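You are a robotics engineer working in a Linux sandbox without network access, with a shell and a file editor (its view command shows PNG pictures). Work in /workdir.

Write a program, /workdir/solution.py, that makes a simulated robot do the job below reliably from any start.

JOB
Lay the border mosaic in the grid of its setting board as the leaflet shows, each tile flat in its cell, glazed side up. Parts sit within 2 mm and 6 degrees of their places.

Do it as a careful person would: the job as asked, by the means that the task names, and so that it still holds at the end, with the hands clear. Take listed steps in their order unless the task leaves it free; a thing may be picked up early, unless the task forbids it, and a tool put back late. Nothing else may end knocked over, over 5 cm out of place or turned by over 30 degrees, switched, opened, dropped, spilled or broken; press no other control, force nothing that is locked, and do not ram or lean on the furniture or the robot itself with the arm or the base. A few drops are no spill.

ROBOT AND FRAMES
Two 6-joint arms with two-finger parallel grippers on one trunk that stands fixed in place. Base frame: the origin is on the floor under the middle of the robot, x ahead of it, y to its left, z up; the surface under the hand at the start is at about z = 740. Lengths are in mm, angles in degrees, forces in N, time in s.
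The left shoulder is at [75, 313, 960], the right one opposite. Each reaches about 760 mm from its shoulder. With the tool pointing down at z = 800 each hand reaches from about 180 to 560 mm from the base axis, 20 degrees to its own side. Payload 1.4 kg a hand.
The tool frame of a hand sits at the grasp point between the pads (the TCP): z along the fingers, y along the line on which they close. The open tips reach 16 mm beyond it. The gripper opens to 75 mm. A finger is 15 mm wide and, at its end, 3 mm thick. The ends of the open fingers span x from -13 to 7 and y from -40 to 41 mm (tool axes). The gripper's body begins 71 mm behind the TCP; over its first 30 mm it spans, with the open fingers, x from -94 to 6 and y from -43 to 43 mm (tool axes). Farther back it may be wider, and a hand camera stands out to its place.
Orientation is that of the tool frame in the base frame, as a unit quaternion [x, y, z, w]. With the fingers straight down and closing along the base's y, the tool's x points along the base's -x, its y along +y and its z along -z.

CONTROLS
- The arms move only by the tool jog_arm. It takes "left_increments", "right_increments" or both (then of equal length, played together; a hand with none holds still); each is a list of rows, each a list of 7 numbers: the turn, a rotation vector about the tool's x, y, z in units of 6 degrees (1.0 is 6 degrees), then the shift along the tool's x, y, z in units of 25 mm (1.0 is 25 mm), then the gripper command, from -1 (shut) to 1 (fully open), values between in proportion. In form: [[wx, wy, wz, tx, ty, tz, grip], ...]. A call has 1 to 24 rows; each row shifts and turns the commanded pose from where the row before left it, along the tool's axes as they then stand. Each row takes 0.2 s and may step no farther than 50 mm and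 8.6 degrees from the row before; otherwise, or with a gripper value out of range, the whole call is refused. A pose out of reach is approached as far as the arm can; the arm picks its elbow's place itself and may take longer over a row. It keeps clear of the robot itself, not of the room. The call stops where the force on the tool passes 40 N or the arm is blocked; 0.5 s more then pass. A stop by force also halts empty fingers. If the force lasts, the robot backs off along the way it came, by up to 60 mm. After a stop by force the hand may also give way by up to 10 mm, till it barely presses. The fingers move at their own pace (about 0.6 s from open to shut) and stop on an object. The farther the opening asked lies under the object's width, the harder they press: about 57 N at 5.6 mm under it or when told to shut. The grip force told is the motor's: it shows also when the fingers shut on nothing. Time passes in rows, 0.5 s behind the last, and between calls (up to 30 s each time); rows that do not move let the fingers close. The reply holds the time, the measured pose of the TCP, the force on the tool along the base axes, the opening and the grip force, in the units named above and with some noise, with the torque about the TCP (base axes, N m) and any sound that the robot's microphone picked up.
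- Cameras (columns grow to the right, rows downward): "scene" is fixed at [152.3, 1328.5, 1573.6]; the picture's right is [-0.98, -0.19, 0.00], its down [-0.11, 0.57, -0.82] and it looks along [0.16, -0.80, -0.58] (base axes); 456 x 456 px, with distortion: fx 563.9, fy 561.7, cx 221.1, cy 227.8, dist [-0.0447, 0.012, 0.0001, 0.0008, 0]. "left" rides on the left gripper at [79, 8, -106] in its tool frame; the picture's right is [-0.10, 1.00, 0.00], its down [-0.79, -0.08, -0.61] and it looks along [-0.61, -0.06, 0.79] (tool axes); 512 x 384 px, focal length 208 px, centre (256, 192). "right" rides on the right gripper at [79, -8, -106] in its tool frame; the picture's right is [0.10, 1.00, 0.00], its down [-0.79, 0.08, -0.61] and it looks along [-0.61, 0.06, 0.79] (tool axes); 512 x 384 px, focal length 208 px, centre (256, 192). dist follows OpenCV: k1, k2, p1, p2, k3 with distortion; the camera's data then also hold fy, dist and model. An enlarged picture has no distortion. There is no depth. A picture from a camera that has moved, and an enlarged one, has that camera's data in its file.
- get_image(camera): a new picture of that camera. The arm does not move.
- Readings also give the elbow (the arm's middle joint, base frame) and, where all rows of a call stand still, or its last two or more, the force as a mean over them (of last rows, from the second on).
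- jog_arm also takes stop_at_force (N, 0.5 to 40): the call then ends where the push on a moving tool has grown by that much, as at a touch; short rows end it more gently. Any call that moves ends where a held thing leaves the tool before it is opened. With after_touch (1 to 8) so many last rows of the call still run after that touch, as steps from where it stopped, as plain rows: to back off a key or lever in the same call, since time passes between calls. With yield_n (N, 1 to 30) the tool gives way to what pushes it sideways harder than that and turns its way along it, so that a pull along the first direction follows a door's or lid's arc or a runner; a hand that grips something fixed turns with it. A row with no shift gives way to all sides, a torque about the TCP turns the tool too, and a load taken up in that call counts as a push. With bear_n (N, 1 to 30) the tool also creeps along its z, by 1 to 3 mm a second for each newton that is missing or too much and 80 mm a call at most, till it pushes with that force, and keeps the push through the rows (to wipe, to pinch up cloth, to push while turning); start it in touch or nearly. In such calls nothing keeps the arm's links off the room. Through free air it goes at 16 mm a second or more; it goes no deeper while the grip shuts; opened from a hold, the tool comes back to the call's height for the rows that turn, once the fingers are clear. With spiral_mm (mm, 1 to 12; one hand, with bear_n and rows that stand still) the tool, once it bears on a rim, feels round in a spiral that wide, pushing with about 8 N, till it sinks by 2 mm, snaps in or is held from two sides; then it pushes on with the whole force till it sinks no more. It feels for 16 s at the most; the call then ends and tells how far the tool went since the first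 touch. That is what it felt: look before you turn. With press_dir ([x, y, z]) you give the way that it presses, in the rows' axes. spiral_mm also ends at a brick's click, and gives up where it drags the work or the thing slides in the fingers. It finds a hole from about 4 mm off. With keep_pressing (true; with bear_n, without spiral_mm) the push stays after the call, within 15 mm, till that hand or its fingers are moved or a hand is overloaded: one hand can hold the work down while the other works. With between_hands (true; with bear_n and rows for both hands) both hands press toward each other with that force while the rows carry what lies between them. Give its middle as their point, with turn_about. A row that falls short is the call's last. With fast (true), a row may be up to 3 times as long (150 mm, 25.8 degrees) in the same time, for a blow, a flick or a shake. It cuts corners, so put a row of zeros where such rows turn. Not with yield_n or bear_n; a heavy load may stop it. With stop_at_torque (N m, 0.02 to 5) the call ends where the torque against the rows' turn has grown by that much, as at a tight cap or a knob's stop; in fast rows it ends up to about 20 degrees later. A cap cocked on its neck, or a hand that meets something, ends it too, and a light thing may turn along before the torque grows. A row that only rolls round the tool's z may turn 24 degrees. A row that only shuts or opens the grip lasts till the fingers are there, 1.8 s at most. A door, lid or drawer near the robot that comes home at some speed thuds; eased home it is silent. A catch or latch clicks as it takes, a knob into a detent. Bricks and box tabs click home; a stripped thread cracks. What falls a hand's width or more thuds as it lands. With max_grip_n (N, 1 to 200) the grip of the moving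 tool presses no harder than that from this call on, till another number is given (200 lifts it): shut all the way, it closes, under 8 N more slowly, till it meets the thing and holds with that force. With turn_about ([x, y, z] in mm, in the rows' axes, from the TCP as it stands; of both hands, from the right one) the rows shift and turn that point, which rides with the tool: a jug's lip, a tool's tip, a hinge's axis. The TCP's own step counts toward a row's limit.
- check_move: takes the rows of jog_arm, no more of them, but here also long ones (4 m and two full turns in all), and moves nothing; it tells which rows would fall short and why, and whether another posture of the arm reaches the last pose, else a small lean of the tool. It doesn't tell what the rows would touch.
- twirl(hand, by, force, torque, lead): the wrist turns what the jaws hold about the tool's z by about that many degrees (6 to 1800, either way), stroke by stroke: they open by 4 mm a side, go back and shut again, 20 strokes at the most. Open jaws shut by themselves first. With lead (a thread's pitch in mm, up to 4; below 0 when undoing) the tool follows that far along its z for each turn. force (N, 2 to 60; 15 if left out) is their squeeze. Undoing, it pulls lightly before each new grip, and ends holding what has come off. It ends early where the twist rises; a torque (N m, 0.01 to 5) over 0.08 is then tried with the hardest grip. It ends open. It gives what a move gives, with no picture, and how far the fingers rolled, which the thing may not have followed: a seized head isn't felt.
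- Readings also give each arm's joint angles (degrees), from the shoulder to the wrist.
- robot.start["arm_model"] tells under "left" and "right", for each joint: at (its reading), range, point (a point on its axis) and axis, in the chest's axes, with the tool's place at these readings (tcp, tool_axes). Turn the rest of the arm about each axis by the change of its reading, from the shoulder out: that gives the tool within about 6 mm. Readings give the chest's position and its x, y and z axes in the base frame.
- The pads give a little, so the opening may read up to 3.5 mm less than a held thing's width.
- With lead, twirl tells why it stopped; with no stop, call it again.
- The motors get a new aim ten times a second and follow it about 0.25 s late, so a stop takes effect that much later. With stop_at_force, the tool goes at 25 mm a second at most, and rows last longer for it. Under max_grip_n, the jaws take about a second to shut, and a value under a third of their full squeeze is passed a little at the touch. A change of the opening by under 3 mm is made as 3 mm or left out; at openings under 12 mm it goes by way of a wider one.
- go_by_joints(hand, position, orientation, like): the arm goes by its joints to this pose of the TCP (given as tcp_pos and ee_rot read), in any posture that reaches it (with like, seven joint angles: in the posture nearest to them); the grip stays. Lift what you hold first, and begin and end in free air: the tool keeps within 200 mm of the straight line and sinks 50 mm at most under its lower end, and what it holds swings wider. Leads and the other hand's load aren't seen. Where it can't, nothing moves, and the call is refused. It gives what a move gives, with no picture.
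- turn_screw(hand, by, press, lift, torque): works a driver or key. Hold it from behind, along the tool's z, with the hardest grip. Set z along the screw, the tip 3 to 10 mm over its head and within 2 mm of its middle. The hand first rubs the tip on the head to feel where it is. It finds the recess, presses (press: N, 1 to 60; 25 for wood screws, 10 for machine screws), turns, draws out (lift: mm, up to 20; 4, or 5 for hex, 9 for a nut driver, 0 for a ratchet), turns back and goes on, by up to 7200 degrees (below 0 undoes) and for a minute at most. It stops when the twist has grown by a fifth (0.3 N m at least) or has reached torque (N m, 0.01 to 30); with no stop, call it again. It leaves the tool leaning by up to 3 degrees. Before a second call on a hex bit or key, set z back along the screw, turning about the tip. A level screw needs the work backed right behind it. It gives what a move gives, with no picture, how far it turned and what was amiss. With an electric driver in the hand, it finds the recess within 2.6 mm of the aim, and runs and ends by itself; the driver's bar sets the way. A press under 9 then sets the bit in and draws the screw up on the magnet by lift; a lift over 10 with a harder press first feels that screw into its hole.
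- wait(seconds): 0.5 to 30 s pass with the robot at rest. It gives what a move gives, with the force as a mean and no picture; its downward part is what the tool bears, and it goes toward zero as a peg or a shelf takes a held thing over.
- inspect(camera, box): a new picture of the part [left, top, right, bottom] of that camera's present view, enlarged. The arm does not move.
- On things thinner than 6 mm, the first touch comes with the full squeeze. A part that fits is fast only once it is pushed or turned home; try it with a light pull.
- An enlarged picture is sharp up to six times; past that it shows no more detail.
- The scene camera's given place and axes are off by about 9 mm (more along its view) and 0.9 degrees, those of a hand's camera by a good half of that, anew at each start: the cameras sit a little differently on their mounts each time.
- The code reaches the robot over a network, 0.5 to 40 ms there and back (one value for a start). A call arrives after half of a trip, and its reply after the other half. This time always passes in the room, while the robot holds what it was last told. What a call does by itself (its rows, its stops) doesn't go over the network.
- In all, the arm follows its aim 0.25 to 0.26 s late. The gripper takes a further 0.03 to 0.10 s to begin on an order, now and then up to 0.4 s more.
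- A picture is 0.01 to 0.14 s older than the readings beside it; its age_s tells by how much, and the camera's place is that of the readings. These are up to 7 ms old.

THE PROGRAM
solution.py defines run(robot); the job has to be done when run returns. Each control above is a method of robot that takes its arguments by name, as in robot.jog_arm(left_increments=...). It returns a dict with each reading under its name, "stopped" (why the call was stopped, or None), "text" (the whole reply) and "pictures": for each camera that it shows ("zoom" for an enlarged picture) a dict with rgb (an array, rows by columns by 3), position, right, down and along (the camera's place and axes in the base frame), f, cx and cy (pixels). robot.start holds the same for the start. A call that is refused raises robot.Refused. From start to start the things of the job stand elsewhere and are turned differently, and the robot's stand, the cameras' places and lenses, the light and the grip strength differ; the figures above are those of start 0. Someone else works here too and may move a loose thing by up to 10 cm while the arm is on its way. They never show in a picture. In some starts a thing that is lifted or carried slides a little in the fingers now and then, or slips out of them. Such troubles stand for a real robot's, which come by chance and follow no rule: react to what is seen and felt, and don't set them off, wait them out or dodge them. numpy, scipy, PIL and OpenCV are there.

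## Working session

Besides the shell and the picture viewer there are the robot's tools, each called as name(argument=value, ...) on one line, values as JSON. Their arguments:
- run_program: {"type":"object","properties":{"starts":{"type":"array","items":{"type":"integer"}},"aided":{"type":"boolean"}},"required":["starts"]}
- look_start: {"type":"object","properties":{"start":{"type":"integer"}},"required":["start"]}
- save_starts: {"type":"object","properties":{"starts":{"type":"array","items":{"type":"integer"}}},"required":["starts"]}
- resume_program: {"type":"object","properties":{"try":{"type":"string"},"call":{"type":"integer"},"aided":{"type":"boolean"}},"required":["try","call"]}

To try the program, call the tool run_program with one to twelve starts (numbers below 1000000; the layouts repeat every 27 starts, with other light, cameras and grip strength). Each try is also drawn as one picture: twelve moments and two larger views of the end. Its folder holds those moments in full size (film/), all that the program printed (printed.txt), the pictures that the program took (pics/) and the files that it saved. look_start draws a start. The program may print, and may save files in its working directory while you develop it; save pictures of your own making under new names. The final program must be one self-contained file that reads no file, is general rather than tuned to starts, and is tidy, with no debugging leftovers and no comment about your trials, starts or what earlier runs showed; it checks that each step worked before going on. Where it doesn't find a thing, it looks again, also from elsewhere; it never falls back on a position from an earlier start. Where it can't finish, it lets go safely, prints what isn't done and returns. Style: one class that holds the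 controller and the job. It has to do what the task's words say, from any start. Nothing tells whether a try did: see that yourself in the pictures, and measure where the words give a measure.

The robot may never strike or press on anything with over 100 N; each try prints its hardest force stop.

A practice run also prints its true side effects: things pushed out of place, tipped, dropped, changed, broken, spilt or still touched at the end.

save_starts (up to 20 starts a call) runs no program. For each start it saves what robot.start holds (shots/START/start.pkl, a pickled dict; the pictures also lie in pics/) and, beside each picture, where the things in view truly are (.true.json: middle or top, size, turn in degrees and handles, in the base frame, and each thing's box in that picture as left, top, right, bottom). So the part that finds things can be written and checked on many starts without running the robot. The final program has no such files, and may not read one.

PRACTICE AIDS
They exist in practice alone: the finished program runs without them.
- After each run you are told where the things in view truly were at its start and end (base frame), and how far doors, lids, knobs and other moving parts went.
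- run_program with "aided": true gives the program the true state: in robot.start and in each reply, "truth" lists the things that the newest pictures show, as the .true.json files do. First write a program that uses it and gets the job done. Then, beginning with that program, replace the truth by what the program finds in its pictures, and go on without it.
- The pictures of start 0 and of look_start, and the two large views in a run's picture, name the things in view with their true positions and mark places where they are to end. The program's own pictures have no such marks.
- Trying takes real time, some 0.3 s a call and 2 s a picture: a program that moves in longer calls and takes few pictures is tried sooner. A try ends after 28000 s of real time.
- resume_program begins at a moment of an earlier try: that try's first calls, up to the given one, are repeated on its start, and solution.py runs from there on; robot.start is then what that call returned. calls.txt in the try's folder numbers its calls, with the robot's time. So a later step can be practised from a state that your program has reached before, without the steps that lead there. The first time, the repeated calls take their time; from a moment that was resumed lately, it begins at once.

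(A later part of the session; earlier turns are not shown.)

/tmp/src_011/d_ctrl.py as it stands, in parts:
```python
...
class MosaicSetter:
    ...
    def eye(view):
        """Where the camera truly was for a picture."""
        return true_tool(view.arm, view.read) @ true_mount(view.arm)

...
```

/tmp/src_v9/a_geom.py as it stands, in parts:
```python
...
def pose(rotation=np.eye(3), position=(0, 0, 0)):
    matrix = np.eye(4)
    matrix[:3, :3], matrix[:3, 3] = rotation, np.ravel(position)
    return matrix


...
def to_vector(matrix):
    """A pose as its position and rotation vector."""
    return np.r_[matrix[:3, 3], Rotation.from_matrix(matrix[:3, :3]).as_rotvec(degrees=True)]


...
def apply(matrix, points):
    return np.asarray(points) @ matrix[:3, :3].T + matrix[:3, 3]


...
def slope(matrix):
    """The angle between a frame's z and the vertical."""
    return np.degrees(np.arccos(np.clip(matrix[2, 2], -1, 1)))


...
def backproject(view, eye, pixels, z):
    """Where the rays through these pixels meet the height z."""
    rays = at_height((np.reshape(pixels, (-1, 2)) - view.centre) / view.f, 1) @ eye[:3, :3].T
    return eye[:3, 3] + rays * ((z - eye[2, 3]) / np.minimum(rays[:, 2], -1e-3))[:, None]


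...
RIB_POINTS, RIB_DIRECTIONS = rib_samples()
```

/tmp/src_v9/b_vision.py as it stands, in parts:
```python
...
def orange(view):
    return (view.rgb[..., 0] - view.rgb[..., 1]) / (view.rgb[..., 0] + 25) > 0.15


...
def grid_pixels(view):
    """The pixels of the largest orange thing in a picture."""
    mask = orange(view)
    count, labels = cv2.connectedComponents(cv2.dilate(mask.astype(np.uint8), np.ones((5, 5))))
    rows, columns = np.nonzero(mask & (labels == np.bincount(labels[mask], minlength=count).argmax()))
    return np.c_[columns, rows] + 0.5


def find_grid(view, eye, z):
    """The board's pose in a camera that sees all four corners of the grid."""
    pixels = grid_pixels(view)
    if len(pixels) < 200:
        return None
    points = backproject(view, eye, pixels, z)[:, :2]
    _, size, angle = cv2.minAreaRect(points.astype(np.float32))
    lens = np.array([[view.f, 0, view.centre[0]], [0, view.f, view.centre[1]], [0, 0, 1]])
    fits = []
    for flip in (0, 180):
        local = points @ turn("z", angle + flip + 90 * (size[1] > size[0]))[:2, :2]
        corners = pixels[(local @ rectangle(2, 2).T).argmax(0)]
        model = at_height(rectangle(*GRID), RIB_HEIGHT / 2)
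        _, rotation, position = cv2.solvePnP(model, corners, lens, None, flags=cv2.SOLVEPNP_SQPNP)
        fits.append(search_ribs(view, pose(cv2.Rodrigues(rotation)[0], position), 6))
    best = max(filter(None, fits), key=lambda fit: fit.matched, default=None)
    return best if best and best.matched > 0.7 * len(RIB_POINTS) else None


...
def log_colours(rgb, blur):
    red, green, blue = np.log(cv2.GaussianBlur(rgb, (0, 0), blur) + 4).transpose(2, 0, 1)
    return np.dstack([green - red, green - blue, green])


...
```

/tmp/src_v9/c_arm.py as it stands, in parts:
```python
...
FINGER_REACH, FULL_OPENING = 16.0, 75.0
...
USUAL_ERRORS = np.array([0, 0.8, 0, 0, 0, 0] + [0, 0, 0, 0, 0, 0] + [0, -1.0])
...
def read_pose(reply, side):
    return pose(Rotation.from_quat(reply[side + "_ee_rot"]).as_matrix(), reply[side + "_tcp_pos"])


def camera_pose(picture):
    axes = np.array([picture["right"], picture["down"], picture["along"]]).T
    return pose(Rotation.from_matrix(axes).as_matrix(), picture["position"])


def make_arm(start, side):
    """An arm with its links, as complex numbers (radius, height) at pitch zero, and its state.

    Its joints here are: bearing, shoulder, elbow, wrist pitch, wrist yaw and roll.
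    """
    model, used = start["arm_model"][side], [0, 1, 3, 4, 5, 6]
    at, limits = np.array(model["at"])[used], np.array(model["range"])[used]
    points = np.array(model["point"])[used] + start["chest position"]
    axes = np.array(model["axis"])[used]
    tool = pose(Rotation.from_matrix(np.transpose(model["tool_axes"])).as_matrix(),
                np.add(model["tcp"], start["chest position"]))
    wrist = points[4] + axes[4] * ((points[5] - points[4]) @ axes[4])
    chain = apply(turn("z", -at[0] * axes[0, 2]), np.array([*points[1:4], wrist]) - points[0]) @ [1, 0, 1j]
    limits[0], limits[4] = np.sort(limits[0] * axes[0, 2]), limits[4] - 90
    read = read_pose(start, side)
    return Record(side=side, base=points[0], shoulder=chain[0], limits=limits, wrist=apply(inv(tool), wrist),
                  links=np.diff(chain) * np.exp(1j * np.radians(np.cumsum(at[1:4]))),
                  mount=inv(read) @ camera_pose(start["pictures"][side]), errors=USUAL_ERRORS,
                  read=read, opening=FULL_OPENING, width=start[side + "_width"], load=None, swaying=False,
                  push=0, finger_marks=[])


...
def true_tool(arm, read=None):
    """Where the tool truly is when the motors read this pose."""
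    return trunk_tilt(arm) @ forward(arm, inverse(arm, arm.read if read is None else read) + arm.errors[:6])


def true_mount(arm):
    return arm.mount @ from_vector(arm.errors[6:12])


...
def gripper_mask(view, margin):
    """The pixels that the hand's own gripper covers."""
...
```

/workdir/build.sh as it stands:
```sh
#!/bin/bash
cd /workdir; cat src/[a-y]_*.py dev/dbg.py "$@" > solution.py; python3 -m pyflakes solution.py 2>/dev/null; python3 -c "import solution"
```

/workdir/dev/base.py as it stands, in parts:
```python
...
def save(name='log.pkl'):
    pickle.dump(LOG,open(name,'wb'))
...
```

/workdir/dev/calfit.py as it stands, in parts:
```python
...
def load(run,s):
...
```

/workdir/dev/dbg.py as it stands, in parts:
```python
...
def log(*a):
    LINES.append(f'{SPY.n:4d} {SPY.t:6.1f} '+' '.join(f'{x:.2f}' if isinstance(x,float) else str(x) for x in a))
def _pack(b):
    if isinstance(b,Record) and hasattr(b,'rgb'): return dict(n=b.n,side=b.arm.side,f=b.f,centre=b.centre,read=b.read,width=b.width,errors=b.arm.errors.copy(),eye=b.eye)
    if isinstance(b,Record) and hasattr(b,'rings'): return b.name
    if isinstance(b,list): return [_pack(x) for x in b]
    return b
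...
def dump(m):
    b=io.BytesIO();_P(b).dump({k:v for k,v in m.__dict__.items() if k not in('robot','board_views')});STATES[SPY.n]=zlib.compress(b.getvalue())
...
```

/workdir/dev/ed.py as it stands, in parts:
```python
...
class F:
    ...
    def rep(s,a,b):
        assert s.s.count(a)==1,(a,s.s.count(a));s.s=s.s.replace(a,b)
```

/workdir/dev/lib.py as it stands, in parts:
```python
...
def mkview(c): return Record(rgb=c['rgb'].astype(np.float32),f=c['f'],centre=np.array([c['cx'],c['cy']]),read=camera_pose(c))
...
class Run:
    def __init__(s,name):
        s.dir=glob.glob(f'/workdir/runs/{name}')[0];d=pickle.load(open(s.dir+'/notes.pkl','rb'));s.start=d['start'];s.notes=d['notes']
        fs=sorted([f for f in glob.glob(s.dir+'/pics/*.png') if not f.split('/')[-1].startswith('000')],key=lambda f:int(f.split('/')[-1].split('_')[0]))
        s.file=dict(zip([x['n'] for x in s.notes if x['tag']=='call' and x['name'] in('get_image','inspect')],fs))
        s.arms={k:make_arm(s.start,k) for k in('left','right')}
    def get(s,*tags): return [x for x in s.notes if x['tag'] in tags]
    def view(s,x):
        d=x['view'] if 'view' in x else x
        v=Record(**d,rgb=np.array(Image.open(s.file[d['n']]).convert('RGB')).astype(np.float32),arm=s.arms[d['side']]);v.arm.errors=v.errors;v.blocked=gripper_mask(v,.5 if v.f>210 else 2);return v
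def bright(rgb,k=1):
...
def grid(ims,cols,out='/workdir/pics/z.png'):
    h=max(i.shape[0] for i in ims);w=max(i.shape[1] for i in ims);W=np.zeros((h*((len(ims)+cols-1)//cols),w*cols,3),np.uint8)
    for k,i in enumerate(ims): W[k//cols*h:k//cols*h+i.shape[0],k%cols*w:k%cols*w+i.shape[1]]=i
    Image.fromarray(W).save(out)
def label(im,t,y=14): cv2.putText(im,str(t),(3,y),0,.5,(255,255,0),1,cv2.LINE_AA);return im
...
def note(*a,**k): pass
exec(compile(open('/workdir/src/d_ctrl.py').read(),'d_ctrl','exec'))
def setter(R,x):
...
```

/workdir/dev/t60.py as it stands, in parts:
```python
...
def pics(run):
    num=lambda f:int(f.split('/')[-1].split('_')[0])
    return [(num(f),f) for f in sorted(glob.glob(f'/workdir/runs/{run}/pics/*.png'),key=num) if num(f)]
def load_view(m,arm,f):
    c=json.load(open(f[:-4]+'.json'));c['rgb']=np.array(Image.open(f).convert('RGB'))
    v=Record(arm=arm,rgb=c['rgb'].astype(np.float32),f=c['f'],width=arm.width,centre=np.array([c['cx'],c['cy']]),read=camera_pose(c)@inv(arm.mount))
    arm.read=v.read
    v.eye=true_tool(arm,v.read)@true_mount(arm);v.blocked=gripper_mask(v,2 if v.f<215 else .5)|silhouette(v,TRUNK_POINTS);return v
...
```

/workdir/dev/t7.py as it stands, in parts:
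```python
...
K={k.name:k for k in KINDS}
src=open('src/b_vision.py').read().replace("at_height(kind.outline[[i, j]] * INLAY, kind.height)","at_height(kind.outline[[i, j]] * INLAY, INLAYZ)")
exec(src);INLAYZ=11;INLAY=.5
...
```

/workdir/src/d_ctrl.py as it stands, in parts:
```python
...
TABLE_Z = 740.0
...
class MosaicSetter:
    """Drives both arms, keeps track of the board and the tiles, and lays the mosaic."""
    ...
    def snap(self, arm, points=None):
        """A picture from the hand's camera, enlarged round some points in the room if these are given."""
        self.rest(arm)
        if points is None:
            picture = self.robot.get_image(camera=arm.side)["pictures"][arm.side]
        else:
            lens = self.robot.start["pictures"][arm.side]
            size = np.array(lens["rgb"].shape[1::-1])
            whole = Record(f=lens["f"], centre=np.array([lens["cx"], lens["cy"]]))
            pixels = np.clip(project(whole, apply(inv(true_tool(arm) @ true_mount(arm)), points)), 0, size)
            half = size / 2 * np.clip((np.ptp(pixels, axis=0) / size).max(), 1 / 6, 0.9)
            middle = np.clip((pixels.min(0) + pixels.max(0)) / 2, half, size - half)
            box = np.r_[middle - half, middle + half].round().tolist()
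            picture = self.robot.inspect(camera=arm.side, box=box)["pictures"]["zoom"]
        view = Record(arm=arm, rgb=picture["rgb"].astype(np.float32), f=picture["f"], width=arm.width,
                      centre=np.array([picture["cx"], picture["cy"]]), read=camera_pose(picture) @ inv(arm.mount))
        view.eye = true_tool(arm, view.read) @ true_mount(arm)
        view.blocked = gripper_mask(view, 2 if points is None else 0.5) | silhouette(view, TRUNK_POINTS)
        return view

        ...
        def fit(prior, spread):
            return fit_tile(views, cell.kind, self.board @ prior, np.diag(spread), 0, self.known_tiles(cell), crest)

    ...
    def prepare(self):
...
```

View /workdir/pics/z.png

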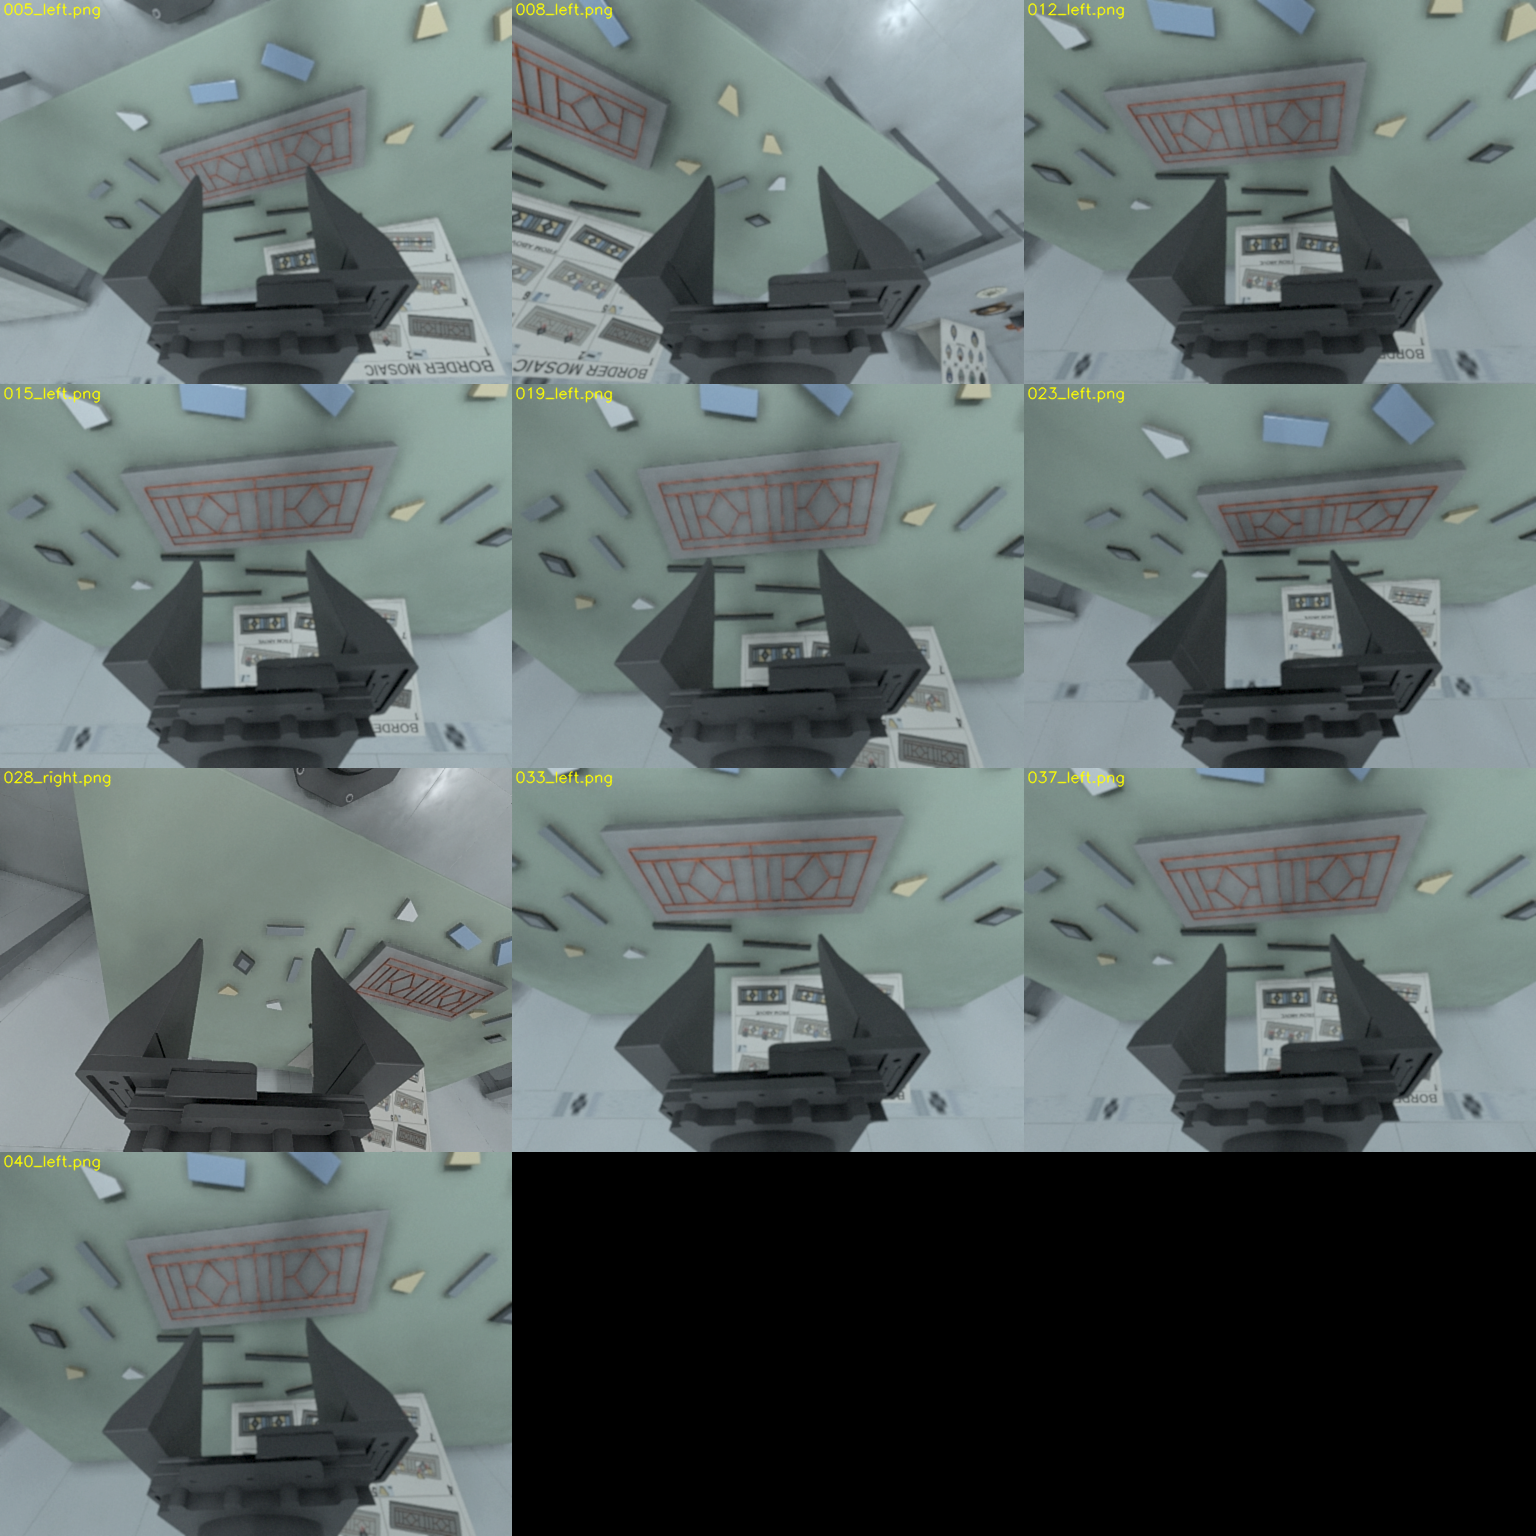

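save_starts(starts=[27,28,29,30,31,32,33,34,35,36,37,38,39,40,41,42,54,55,56,57])

```text
shots/27: start.pkl, pics/000_scene.true.json, pics/000_right.true.json, pics/000_left.true.json
shots/28: start.pkl, pics/000_scene.true.json, pics/000_right.true.json, pics/000_left.true.json
shots/29: start.pkl, pics/000_scene.true.json, pics/000_right.true.json, pics/000_left.true.json
shots/30: start.pkl, pics/000_scene.true.json, pics/000_right.true.json, pics/000_left.true.json
shots/31: start.pkl, pics/000_scene.true.json, pics/000_right.true.json, pics/000_left.true.json
shots/32: start.pkl, pics/000_scene.true.json, pics/000_right.true.json, pics/000_left.true.json
shots/33: start.pkl, pics/000_scene.true.json, pics/000_right.true.json, pics/000_left.true.json
shots/34: start.pkl, pics/000_scene.true.json, pics/000_right.true.json, pics/000_left.true.json
shots/35: start.pkl, pics/000_scene.true.json, pics/000_right.true.json, pics/000_left.true.json
shots/36: start.pkl, pics/000_scene.true.json, pics/000_right.true.json, pics/000_left.true.json
shots/37: start.pkl, pics/000_scene.true.json, pics/000_right.true.json, pics/000_left.true.json
shots/38: start.pkl, pics/000_scene.true.json, pics/000_right.true.json, pics/000_left.true.json
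shots/39: start.pkl, pics/000_scene.true.json, pics/000_right.true.json, pics/000_left.true.json
shots/40: start.pkl, pics/000_scene.true.json, pics/000_right.true.json, pics/000_left.true.json
shots/41: start.pkl, pics/000_scene.true.json, pics/000_right.true.json, pics/000_left.true.json
shots/42: start.pkl, pics/000_scene.true.json, pics/000_right.true.json, pics/000_left.true.json
shots/54: start.pkl, pics/000_scene.true.json, pics/000_right.true.json, pics/000_left.true.json
shots/55: start.pkl, pics/000_scene.true.json, pics/000_right.true.json, pics/000_left.true.json
shots/56: start.pkl, pics/000_scene.true.json, pics/000_right.true.json, pics/000_left.true.json
shots/57: start.pkl, pics/000_scene.true.json, pics/000_right.true.json, pics/000_left.true.json
```

save_starts(starts=[58,59,60,61,62,63,64,65,66,67,68,69,81,82,83,84,85,86,87,88])

```text
shots/58: start.pkl, pics/000_scene.true.json, pics/000_right.true.json, pics/000_left.true.json
shots/59: start.pkl, pics/000_scene.true.json, pics/000_right.true.json, pics/000_left.true.json
shots/60: start.pkl, pics/000_scene.true.json, pics/000_right.true.json, pics/000_left.true.json
shots/61: start.pkl, pics/000_scene.true.json, pics/000_right.true.json, pics/000_left.true.json
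shots/62: start.pkl, pics/000_scene.true.json, pics/000_right.true.json, pics/000_left.true.json
shots/63: start.pkl, pics/000_scene.true.json, pics/000_right.true.json, pics/000_left.true.json
shots/64: start.pkl, pics/000_scene.true.json, pics/000_right.true.json, pics/000_left.true.json
shots/65: start.pkl, pics/000_scene.true.json, pics/000_right.true.json, pics/000_left.true.json
shots/66: start.pkl, pics/000_scene.true.json, pics/000_right.true.json, pics/000_left.true.json
shots/67: start.pkl, pics/000_scene.true.json, pics/000_right.true.json, pics/000_left.true.json
shots/68: start.pkl, pics/000_scene.true.json, pics/000_right.true.json, pics/000_left.true.json
shots/69: start.pkl, pics/000_scene.true.json, pics/000_right.true.json, pics/000_left.true.json
shots/81: start.pkl, pics/000_scene.true.json, pics/000_right.true.json, pics/000_left.true.json
shots/82: start.pkl, pics/000_scene.true.json, pics/000_right.true.json, pics/000_left.true.json
shots/83: start.pkl, pics/000_scene.true.json, pics/000_right.true.json, pics/000_left.true.json
shots/84: start.pkl, pics/000_scene.true.json, pics/000_right.true.json, pics/000_left.true.json
shots/85: start.pkl, pics/000_scene.true.json, pics/000_right.true.json, pics/000_left.true.json
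shots/86: start.pkl, pics/000_scene.true.json, pics/000_right.true.json, pics/000_left.true.json
shots/87: start.pkl, pics/000_scene.true.json, pics/000_right.true.json, pics/000_left.true.json
shots/88: start.pkl, pics/000_scene.true.json, pics/000_right.true.json, pics/000_left.true.json
```

save_starts(starts=[89,90,91,92,93,94,95,96,108,109,110,111,112,113,114,115,116,117,118,119])

```text
shots/89: start.pkl, pics/000_scene.true.json, pics/000_right.true.json, pics/000_left.true.json
shots/90: start.pkl, pics/000_scene.true.json, pics/000_right.true.json, pics/000_left.true.json
shots/91: start.pkl, pics/000_scene.true.json, pics/000_right.true.json, pics/000_left.true.json
shots/92: start.pkl, pics/000_scene.true.json, pics/000_right.true.json, pics/000_left.true.json
shots/93: start.pkl, pics/000_scene.true.json, pics/000_right.true.json, pics/000_left.true.json
shots/94: start.pkl, pics/000_scene.true.json, pics/000_right.true.json, pics/000_left.true.json
shots/95: start.pkl, pics/000_scene.true.json, pics/000_right.true.json, pics/000_left.true.json
shots/96: start.pkl, pics/000_scene.true.json, pics/000_right.true.json, pics/000_left.true.json
shots/108: start.pkl, pics/000_scene.true.json, pics/000_right.true.json, pics/000_left.true.json
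shots/109: start.pkl, pics/000_scene.true.json, pics/000_right.true.json, pics/000_left.true.json
shots/110: start.pkl, pics/000_scene.true.json, pics/000_right.true.json, pics/000_left.true.json
shots/111: start.pkl, pics/000_scene.true.json, pics/000_right.true.json, pics/000_left.true.json
shots/112: start.pkl, pics/000_scene.true.json, pics/000_right.true.json, pics/000_left.true.json
shots/113: start.pkl, pics/000_scene.true.json, pics/000_right.true.json, pics/000_left.true.json
shots/114: start.pkl, pics/000_scene.true.json, pics/000_right.true.json, pics/000_left.true.json
shots/115: start.pkl, pics/000_scene.true.json, pics/000_right.true.json, pics/000_left.true.json
shots/116: start.pkl, pics/000_scene.true.json, pics/000_right.true.json, pics/000_left.true.json
shots/117: start.pkl, pics/000_scene.true.json, pics/000_right.true.json, pics/000_left.true.json
shots/118: start.pkl, pics/000_scene.true.json, pics/000_right.true.json, pics/000_left.true.json
shots/119: start.pkl, pics/000_scene.true.json, pics/000_right.true.json, pics/000_left.true.json
```

```bash
cd /workdir && cat > dev/t62.py <<'EOF'
exec(open('/workdir/dev/lib.py').read())
import os
rows=[]
for s in sorted(map(int,os.listdir('/workdir/shots'))):
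    st=pickle.load(open(f'/workdir/shots/{s}/start.pkl','rb'));r=[s]
    for side in('left','right'):
        arm=make_arm(st,side);c=st['pictures'][side];v=mkview(c);v.arm=arm;v.width=arm.width
        m=gripper_mask(v,0)>0;g=v.rgb[...,1]
        body=np.zeros_like(m);body[310:380,170:350]=True
        L=log_colours(v.rgb,1.5);a=np.median(L[body],axis=0);b=np.median(L[m],axis=0)
        gr=np.hypot(*np.gradient(cv2.GaussianBlur(g,(0,0),.5)));gr2=np.hypot(*np.gradient(cv2.GaussianBlur(g,(0,0),2)))
        sharp=np.percentile(gr,99.5)/np.percentile(gr2,99.5)
        noise=1.48*np.median(abs(g-cv2.medianBlur(g,5))[body]+0)+0*np.std((g-cv2.GaussianBlur(g,(0,0),1))[body])
        n2=np.mean(abs(g-cv2.blur(g,(3,3)))[gr2<.3])
        r+=[a[0],a[1],np.exp(a[2])-4,b[0]-a[0],b[1]-a[1],sharp,n2]
    rows.append(r)
R=np.array(rows);np.save('/tmp/cams.npy',R)
print('pct',*[np.percentile(np.r_[R[:,1:8],R[:,8:]],q,axis=0) for q in(0,5,25,50,75,95,100)],sep='\n')
print('tested');print(R[np.isin(R[:,0],[0,4,5,10,11,12,14,15,28,29,30,33,39,42,54,34,35])])
for k,nm in((1,'G/R'),(2,'G/B'),(3,'bright'),(6,'sharp'),(7,'noise')):
    o=np.argsort(R[:,k]);print(nm,[(int(R[i,0]),round(float(R[i,k]),2)) for i in [*o[:5],*o[-5:]]])
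EOF
python3 dev/t62.py
```

```text
pct
[-0.16 -0.1  20.89  0.    0.    1.7   0.44]
[-0.05 -0.06 25.09  0.    0.    1.86  0.52]
[-0.01 -0.03 29.93  0.01  0.01  2.16  0.59]
[ 0.02  0.   34.25  0.01  0.01  2.35  0.77]
[ 0.05  0.03 40.07  0.01  0.01  2.57  1.08]
[ 0.08  0.06 45.78  0.01  0.01  2.9   1.48]
[ 0.18  0.14 82.44  0.02  0.02  3.42  1.64]
tested
[[ 0.    0.09 -0.04 33.3   0.01  0.01  2.74  0.72  0.08 -0.01 26.    0.01  0.01  3.28  1.08]
 [ 4.   -0.04  0.06 32.47  0.01  0.    2.17  0.61 -0.01  0.03 42.51  0.01  0.    2.04  0.52]
 [ 5.    0.05 -0.06 43.84  0.01  0.01  2.73  1.27 -0.01  0.   33.76  0.01  0.    2.29  1.15]
 [10.    0.04 -0.04 41.26  0.01  0.01  2.08  0.54  0.02 -0.04 35.92  0.01  0.01  2.68  0.64]
 [11.    0.05 -0.05 39.83  0.01  0.01  2.51  1.25  0.07 -0.05 27.14  0.01  0.01  2.3   1.51]
 [12.   -0.04  0.04 32.9   0.02  0.01  2.78  1.61  0.05 -0.   26.6   0.01  0.01  2.68  1.14]
 [14.   -0.02  0.02 34.55  0.01  0.01  2.    1.17  0.04 -0.02 27.58  0.    0.01  2.42  0.87]
 [15.    0.04 -0.01 29.54  0.01  0.01  1.81  0.9  -0.03  0.04 23.3   0.01  0.01  2.22  0.62]
 [28.   -0.16  0.08 32.31  0.01  0.    2.24  0.47 -0.04  0.02 27.01  0.01  0.    2.46  0.72]
 [29.    0.    0.01 37.68  0.01  0.01  2.62  0.51 -0.    0.02 27.04  0.01  0.01  2.15  0.93]
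 [30.    0.01  0.01 37.71  0.01  0.    2.37  1.07 -0.    0.02 32.12  0.01  0.01  2.27  0.71]
 [33.    0.01 -0.01 32.88  0.01  0.01  2.47  0.54  0.02  0.02 38.88  0.01  0.01  2.24  0.69]
 [34.    0.07 -0.05 39.66  0.01  0.01  2.71  0.7   0.18 -0.1  27.64  0.    0.01  3.01  1.45]
 [35.    0.05 -0.03 40.67  0.01  0.01  1.9   0.56 -0.04  0.03 20.89  0.02  0.01  2.5   0.97]
 [39.   -0.03  0.05 45.51  0.01  0.    2.4   0.52 -0.05  0.06 28.02  0.01  0.01  2.31  1.48]
 [42.    0.12 -0.05 34.27  0.01  0.01  1.78  0.65  0.06 -0.02 28.01  0.01  0.01  2.28  0.67]
 [54.   -0.    0.01 25.48  0.01  0.01  2.66  1.1   0.    0.06 27.46  0.01  0.    3.    1.07]]
G/R [(28, -0.16), (66, -0.06), (96, -0.05), (12, -0.04), (4, -0.04), (34, 0.07), (112, 0.08), (0, 0.09), (89, 0.12), (42, 0.12)]
G/B [(89, -0.1), (92, -0.07), (5, -0.06), (32, -0.06), (84, -0.06), (95, 0.07), (8, 0.07), (113, 0.07), (28, 0.08), (66, 0.09)]
bright [(54, 25.48), (37, 25.98), (82, 26.96), (31, 29.06), (15, 29.54), (84, 48.43), (65, 48.56), (96, 48.62), (32, 50.85), (41, 82.44)]
sharp [(42, 1.78), (15, 1.81), (85, 1.83), (68, 1.85), (81, 1.86), (114, 2.81), (95, 2.81), (3, 2.82), (118, 2.86), (82, 2.94)]
noise [(8, 0.44), (59, 0.46), (28, 0.47), (81, 0.48), (60, 0.5), (7, 1.48), (93, 1.53), (12, 1.61), (82, 1.63), (57, 1.64)]
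```

```bash
cd /workdir && cat > dev/t63.py <<'EOF'
__name__='x';exec(open('/workdir/dev/t60.py').read())
import os,re
def gains(st,side):
    arm=make_arm(st,side);v=mkview(st['pictures'][side]);v.arm=arm;v.width=arm.width
    g=np.median(cv2.GaussianBlur(v.rgb,(0,0),2)[gripper_mask(v,0)>0],axis=0);return g[1]/g
for run in sys.argv[1].split(','):
    s=int(run.split('start')[1]);st=pickle.load(open(f'/workdir/shots/{s}/start.pkl','rb'));m=MosaicSetter(Record(start=st));A={a.side:a for a in m.arms}
    for n,f in pics(run):
        if 'zoom' in f: break
        arm=A[f.split('_')[-1][:-4]];v=load_view(m,arm,f);raw=v.rgb;out=[]
        for wb,th in((0,.15),(1,.15),(1,.12),(1,.10),(1,.08)):
            v.rgb=(raw*gains(st,arm.side)).astype(np.float32) if wb else raw
            def orange(view): return (view.rgb[...,0]-view.rgb[...,1])/(view.rgb[...,0]+25)>th
            z=TABLE_Z+22;P=grid_pixels(v);fit=find_grid(v,v.eye,z)
            size=cv2.minAreaRect(backproject(v,v.eye,P,z)[:,:2].astype(np.float32))[1] if len(P)>5 else (0,0)
            out.append(f"{len(P):5d} {max(size):4.0f}x{min(size):3.0f} {fit.matched if fit else '-':>4}")
        print(run[4:],n,arm.side[0],' | '.join(out), fit and to_vector(v.eye@fit.pose).round(0))
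EOF
OMP_NUM_THREADS=1 python3 dev/t63.py 032_start42,032_start54,032_start35,032_start34,030_start15,030_start14,027_start28,027_start29,028_start30,028_start33,026_start39,026_start5,025_start11,025_start12,029_start0,029_start57
```

```text
start42 5 l   105  121x 20    - |  2970  287x105    - |  3983  289x106    - |  4503  289x107    - |  5209  290x108    - None
start42 8 l  1868  156x100    - |  3450  158x102    - |  4044  159x103    - |  4416  159x104    - |  4913  159x105    - None
start42 12 l  1437  283x 89    - |  4592  287x104    - |  5679  288x105    - |  6350  289x105    - |  7129  290x107    - None
start42 15 l  1451  286x 65    - |  4891  289x105  567 |  5970  291x106  566 |  6605  292x107  567 |  7441  292x108  567 [463. 200. 763.   1.   1. -92.]
start42 19 l   623  167x 30    - |  4742  288x103  550 |  5976  289x104  551 |  6625  290x105  551 |  7402  291x106  551 [460. 200. 762.   0.   1. -92.]
start42 23 l  1676  294x107    - |  4030  298x110    - |  5060  299x112    - |  5579  300x114    - |  6169  301x114    - None
start42 28 r  1370  296x109    - |  1962  298x112    - |  2418  301x113    - |  2753  302x113    - |  3103  340x115    - None
start42 33 l  2730  286x102    - |  5772  290x105  604 |  6893  291x106  604 |  7552  291x106  604 |  8392  292x108  604 [462. 200. 763.   1.   1. -92.]
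start42 37 l  1904  286x 67    - |  5435  289x105  562 |  6514  291x106  562 |  7202  291x107  562 |  8007  292x107  563 [462. 199. 762.   1.   1. -92.]
start42 40 l   411  213x 14  522 |  4692  288x103  515 |  5935  289x104  513 |  6606  290x104  514 |  7390  291x106  516 [460. 200. 762.   0.   1. -92.]
start54 5 l  5129  287x101  667 |  5085  287x101  667 |  5745  288x101  667 |  6318  288x102  667 |  6908  289x102  667 [347. 246. 761.  -4.   1. -87.]
start54 8 l  4558  289x101  691 |  4499  288x101  691 |  5231  289x102  691 |  5752  290x102  691 |  6277  290x103  691 [350. 248. 761.  -3.   1. -87.]
start35 5 l  2989  291x105    - |  4114  292x106    - |  5059  293x107    - |  5728  294x108    - |  6417  294x108    - None
start35 8 l  3795  289x104  654 |  5020  291x105  647 |  6012  291x105  647 |  6722  292x106  646 |  7447  293x107  645 [411. 244. 765.   1.  -0. -90.]
start34 5 l  3646  283x101  699 |  4636  285x102  697 |  5391  286x102  697 |  5887  286x103  697 |  6505  286x103  697 [367. 200. 759.   1.   0. -91.]
start34 8 l  3729  283x100  702 |  4768  285x102  701 |  5561  285x102  701 |  6097  286x102  701 |  6730  287x103  701 [365. 200. 759.   1.   0. -92.]
start15 5 l  1999  293x104    - |  3090  294x106    - |  3988  295x108    - |  4633  297x108    - |  5318  298x109    - None
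start15 8 l  4485  297x106  643 |  5620  298x107  644 |  6663  299x108  644 |  7413  300x109  644 |  8175  301x110  644 [456. 201. 769.   0.   2. -92.]
start14 5 l  5089  295x106  674 |  4788  294x106  675 |  5677  295x107  675 |  6296  296x107  675 |  6977  297x108  675 [370. 202. 768.   1.  -1. -87.]
start14 8 l  5316  293x105  662 |  4957  293x105  662 |  5977  294x105  662 |  6590  294x106  662 |  7274  295x107  662 [366. 203. 767.   1.  -1. -88.]
start28 5 l  5834  289x105  620 |  3229  285x102  648 |  3833  287x103  648 |  4258  287x103  647 |  4744  288x104  646 [405. 155. 761.   0.   2. -89.]
start28 8 l  7584  292x106  679 |  4474  289x103  690 |  5173  290x104  691 |  5681  290x105  690 |  6274  291x105  690 [408. 154. 763.   1.   2. -89.]
start29 5 l  4142  292x106  697 |  4216  292x106  696 |  4889  294x107  696 |  5434  294x107  696 |  5996  294x108  695 [376. 190. 764.   2.  -4. -94.]
start29 8 l  4481  287x104  704 |  4556  288x104  705 |  5335  289x105  705 |  5955  289x105  705 |  6559  290x106  704 [374. 190. 760.   1.  -4. -94.]
start30 5 l  2925  284x103  625 |  3082  284x103  620 |  3693  285x104  620 |  4153  286x104  619 |  4640  287x105  620 [410. 149. 758.   2.  -1. -91.]
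start30 8 l  4359  285x103  682 |  4598  285x103  681 |  5323  285x104  681 |  5831  286x104  681 |  6381  287x105  681 [412. 145. 759.   1.  -1. -91.]
start33 5 l  5228  288x102  699 |  5639  288x103  700 |  6436  289x103  700 |  7026  290x103  700 |  7681  290x104  700 [360. 254. 763.   0.   0. -92.]
start33 8 l  4642  288x102  703 |  5052  289x103  701 |  5834  289x103  701 |  6392  290x103  701 |  6973  291x104  701 [357. 252. 763.  -0.   0. -92.]
start39 5 l  2953  285x 98  566 |  2683  285x 98  572 |  3214  286x 99  573 |  3561  286x 99  573 |  3979  286x101  573 [447. 157. 756.  -3.   3. -89.]
start39 8 l  4844  283x 98  664 |  4501  283x 97  664 |  5155  284x 98  664 |  5648  284x 98  664 |  6207  285x 99  664 [447. 159. 755.  -3.   3. -89.]
start5 5 l  4145  290x105  706 |  4933  292x106  704 |  5666  293x106  704 |  6180  293x107  705 |  6752  293x107  705 [374. 245. 763.   4.  -4. -89.]
start5 8 l  4004  287x103  709 |  4801  288x104  707 |  5539  289x104  706 |  6102  290x104  707 |  6695  290x105  707 [372. 248. 760.   4.  -3. -90.]
start11 5 l  2435  284x104  626 |  3205  285x105  614 |  3847  287x106  614 |  4321  287x107  614 |  4847  288x107  614 [413. 150. 760.   3.  -1. -93.]
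start11 8 l  3764  287x104  682 |  4642  287x105  680 |  5374  288x106  678 |  5926  289x106  679 |  6588  290x107  679 [415. 149. 760.   3.  -1. -93.]
start12 5 l  2853  279x 96  560 |  2475  278x 95  570 |  2929  279x 96  570 |  3295  279x 97  569 |  3694  280x 98  569 [450. 156. 749.  -3.   3. -89.]
start12 8 l  4712  278x 95  644 |  4191  277x 94  649 |  4858  278x 95  649 |  5320  278x 96  649 |  5847  279x 97  649 [453. 159. 750.  -3.   3. -89.]
start0 5 l  4218  291x101  651 |  5488  292x102  647 |  6210  293x103  646 |  6676  293x104  646 |  7307  294x104  646 [342. 248. 766.  -3.   1. -87.]
start0 8 l  3641  293x102  703 |  4918  294x103  699 |  5672  295x104  699 |  6119  295x104  699 |  6717  296x105  699 [345. 247. 767.  -3.   1. -86.]
start57 5 l  3237  291x107  665 |  3251  291x107  665 |  3815  291x108  665 |  4244  292x108  665 |  4696  294x109  665 [422. 151. 765.   3.  -1. -90.]
start57 8 l  4888  294x107  696 |  4919  294x107  696 |  5600  294x108  696 |  6142  295x109  695 |  6636  296x109  696 [422. 150. 766.   3.  -1. -90.]
```

```bash
cd /workdir && python3 - <<'EOF'
exec(open('dev/ed.py').read())
with F('src/b_vision.py') as f:
    f.rep("(view.rgb[..., 0] + 25) > 0.15","(view.rgb[..., 0] + 25) > 0.13")
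    f.rep('''    best = max(filter(None, fits), key=lambda fit: fit.matched, default=None)
    return best if best and best.matched > 0.7 * len(RIB_POINTS) else None
''','''    fits = [fit for fit in fits if fit and fit.matched > 0.65 * len(RIB_POINTS) and slope(eye @ fit.pose) < 15]
    return max(fits, key=lambda fit: fit.matched, default=None)
''')
with F('src/c_arm.py') as f:
    f.rep('''    read = read_pose(start, side)
    return Record(side=side, base=points[0], shoulder=chain[0], limits=limits, wrist=apply(inv(tool), wrist),
                  links=np.diff(chain) * np.exp(1j * np.radians(np.cumsum(at[1:4]))),
                  mount=inv(read) @ camera_pose(start["pictures"][side]), errors=USUAL_ERRORS,
                  read=read, opening=FULL_OPENING, width=start[side + "_width"], load=None, swaying=False,
                  push=0, finger_marks=[])
''','''    read, picture = read_pose(start, side), start["pictures"][side]
    arm = Record(side=side, base=points[0], shoulder=chain[0], limits=limits, wrist=apply(inv(tool), wrist),
                 links=np.diff(chain) * np.exp(1j * np.radians(np.cumsum(at[1:4]))),
                 mount=inv(read) @ camera_pose(picture), errors=USUAL_ERRORS, gains=1,
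                 read=read, opening=FULL_OPENING, width=start[side + "_width"], load=None, swaying=False,
                 push=0, finger_marks=[])
    arm.gains = white_balance(make_view(arm, picture))
    return arm


def make_view(arm, picture):
    """A picture from a hand's camera, without its colour cast and with the camera's true pose."""
    read = camera_pose(picture) @ inv(arm.mount)
    return Record(arm=arm, rgb=picture["rgb"].astype(np.float32) * arm.gains, f=picture["f"], width=arm.width,
                  centre=np.array([picture["cx"], picture["cy"]]), read=read,
                  eye=true_tool(arm, read) @ true_mount(arm))


def white_balance(view):
    """The factors for red, green and blue that make the gripper in a picture grey."""
    grey = np.median(cv2.GaussianBlur(view.rgb, (0, 0), 2)[gripper_mask(view, 0) > 0], axis=0)
    return (grey[1] + 1) / (grey + 1)
''')
with F('src/d_ctrl.py') as f:
    f.rep('''        view = Record(arm=arm, rgb=picture["rgb"].astype(np.float32), f=picture["f"], width=arm.width,
                      centre=np.array([picture["cx"], picture["cy"]]), read=camera_pose(picture) @ inv(arm.mount))
        view.eye = true_tool(arm, view.read) @ true_mount(arm)
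''','''        view = make_view(arm, picture)
''')
with F('dev/dbg.py') as f:
    f.rep("errors=b.arm.errors.copy(),","errors=b.arm.errors.copy(),gains=b.arm.gains,")
with F('dev/lib.py') as f:
    f.rep("        s.arms={k:make_arm(s.start,k) for k in('left','right')}","        for p in s.start['pictures'].values(): p['rgb']=np.zeros((384,512,3),np.uint8)\n        s.arms={k:make_arm(s.start,k) for k in('left','right')}")
    f.rep("v.arm.errors=v.errors;","v.arm.errors=v.errors;v.rgb*=d.get('gains',1);")
with F('dev/t60.py') as f:
    f.rep("rgb=c['rgb'].astype(np.float32),","rgb=c['rgb'].astype(np.float32)*arm.gains,")
EOF
cat > /tmp/a.py <<'EOF'
exec(open('/workdir/dev/lib.py').read())
ims=[]
for s in (41,89,28,54,37,32,85,66,96):
    st=pickle.load(open(f'/workdir/shots/{s}/start.pkl','rb'));a=make_arm(st,'left');v=make_view(a,st['pictures']['left']);print(s,a.gains,v.rgb.dtype)
    ims.append(label(np.clip(v.rgb,0,255).astype(np.uint8),s))
grid(ims,3)
EOF
python3 /tmp/a.py
```

```text
41 [1.04 1.   0.97] float32
89 [1.14 1.   0.92] float32
28 [0.86 1.   1.09] float32
54 [1.   1.   1.02] float32
37 [1.05 1.   0.99] float32
32 [1.07 1.   0.95] float32
85 [1.05 1.   0.97] float32
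66 [0.94 1.   1.1 ] float32
96 [0.95 1.   1.05] float32
```

View /workdir/pics/z.png

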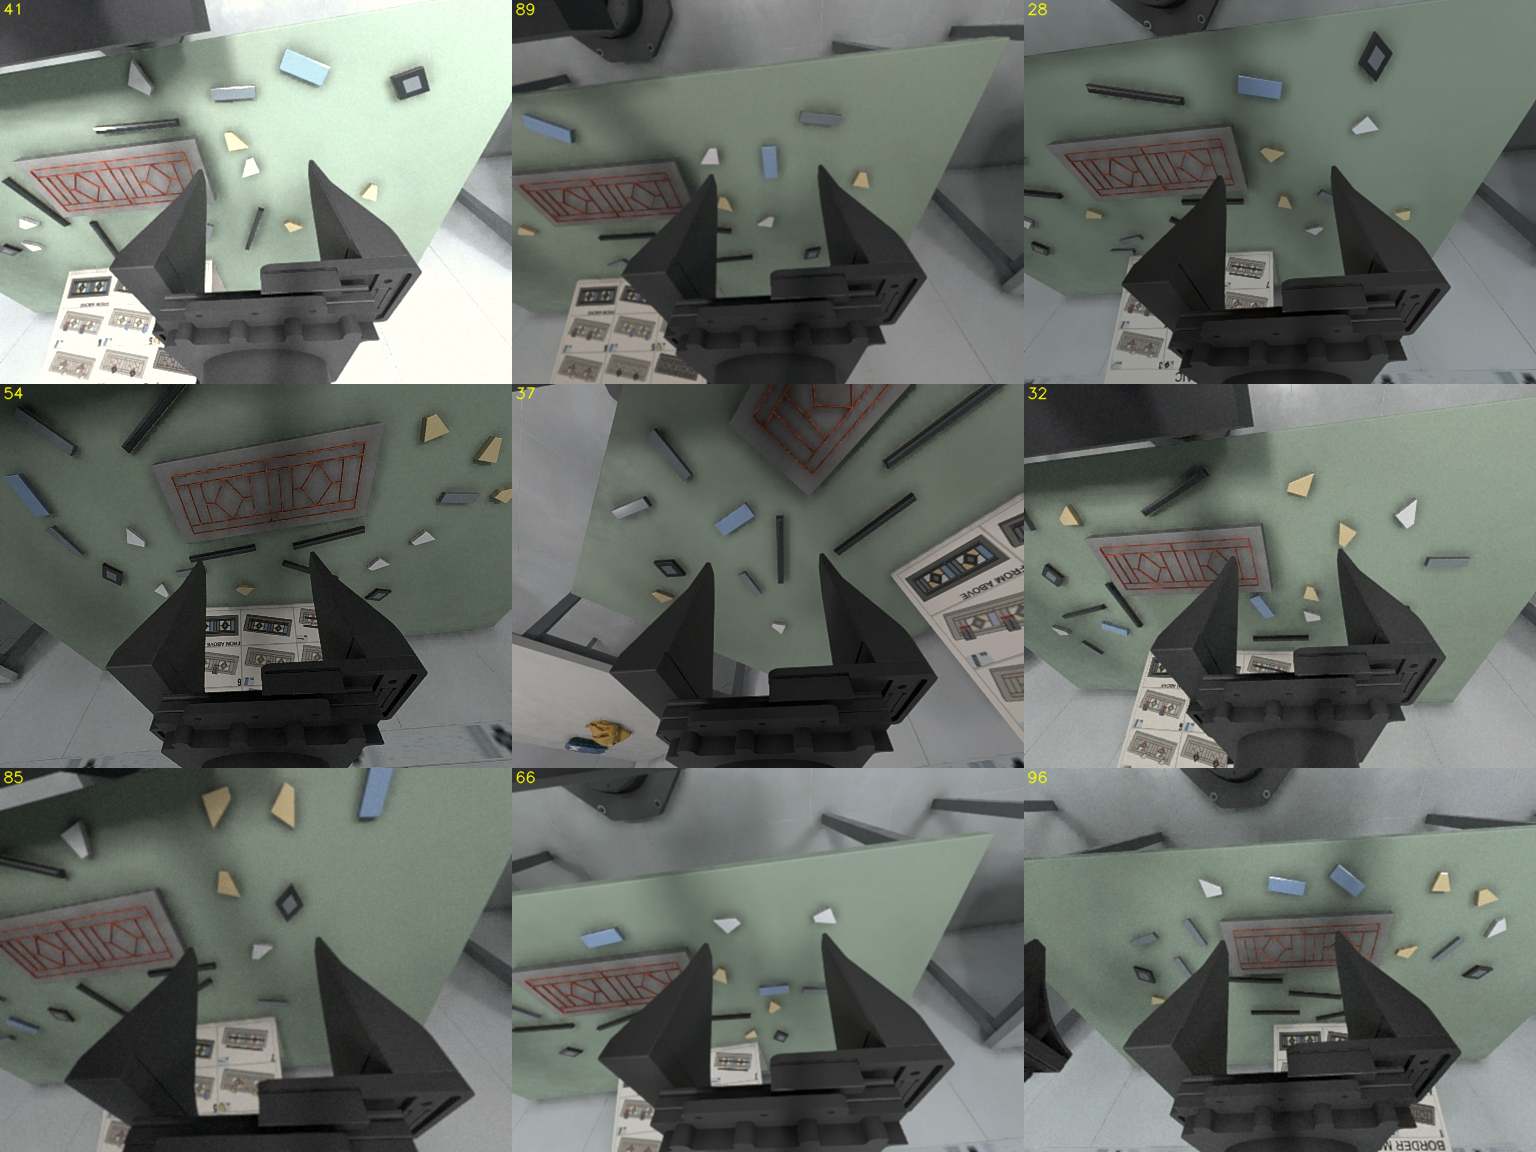

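```bash
cd /workdir && cat > dev/e31.py <<'EOF'
def main(robot):
    m=MosaicSetter(robot);m.prepare();dump(m)
    log('hands',[a.side for a in m.hands],[a.table_colour for a in m.hands],m.surveys)
    for l in LINES:
        if 'survey' in l or 'hands' in l: print(l[:200])
    for t in m.tiles: log('tile',t.kind.name,t.pose[:3,3],t.range)
EOF
./build.sh dev/e31.py
```

```text
(no output)
```

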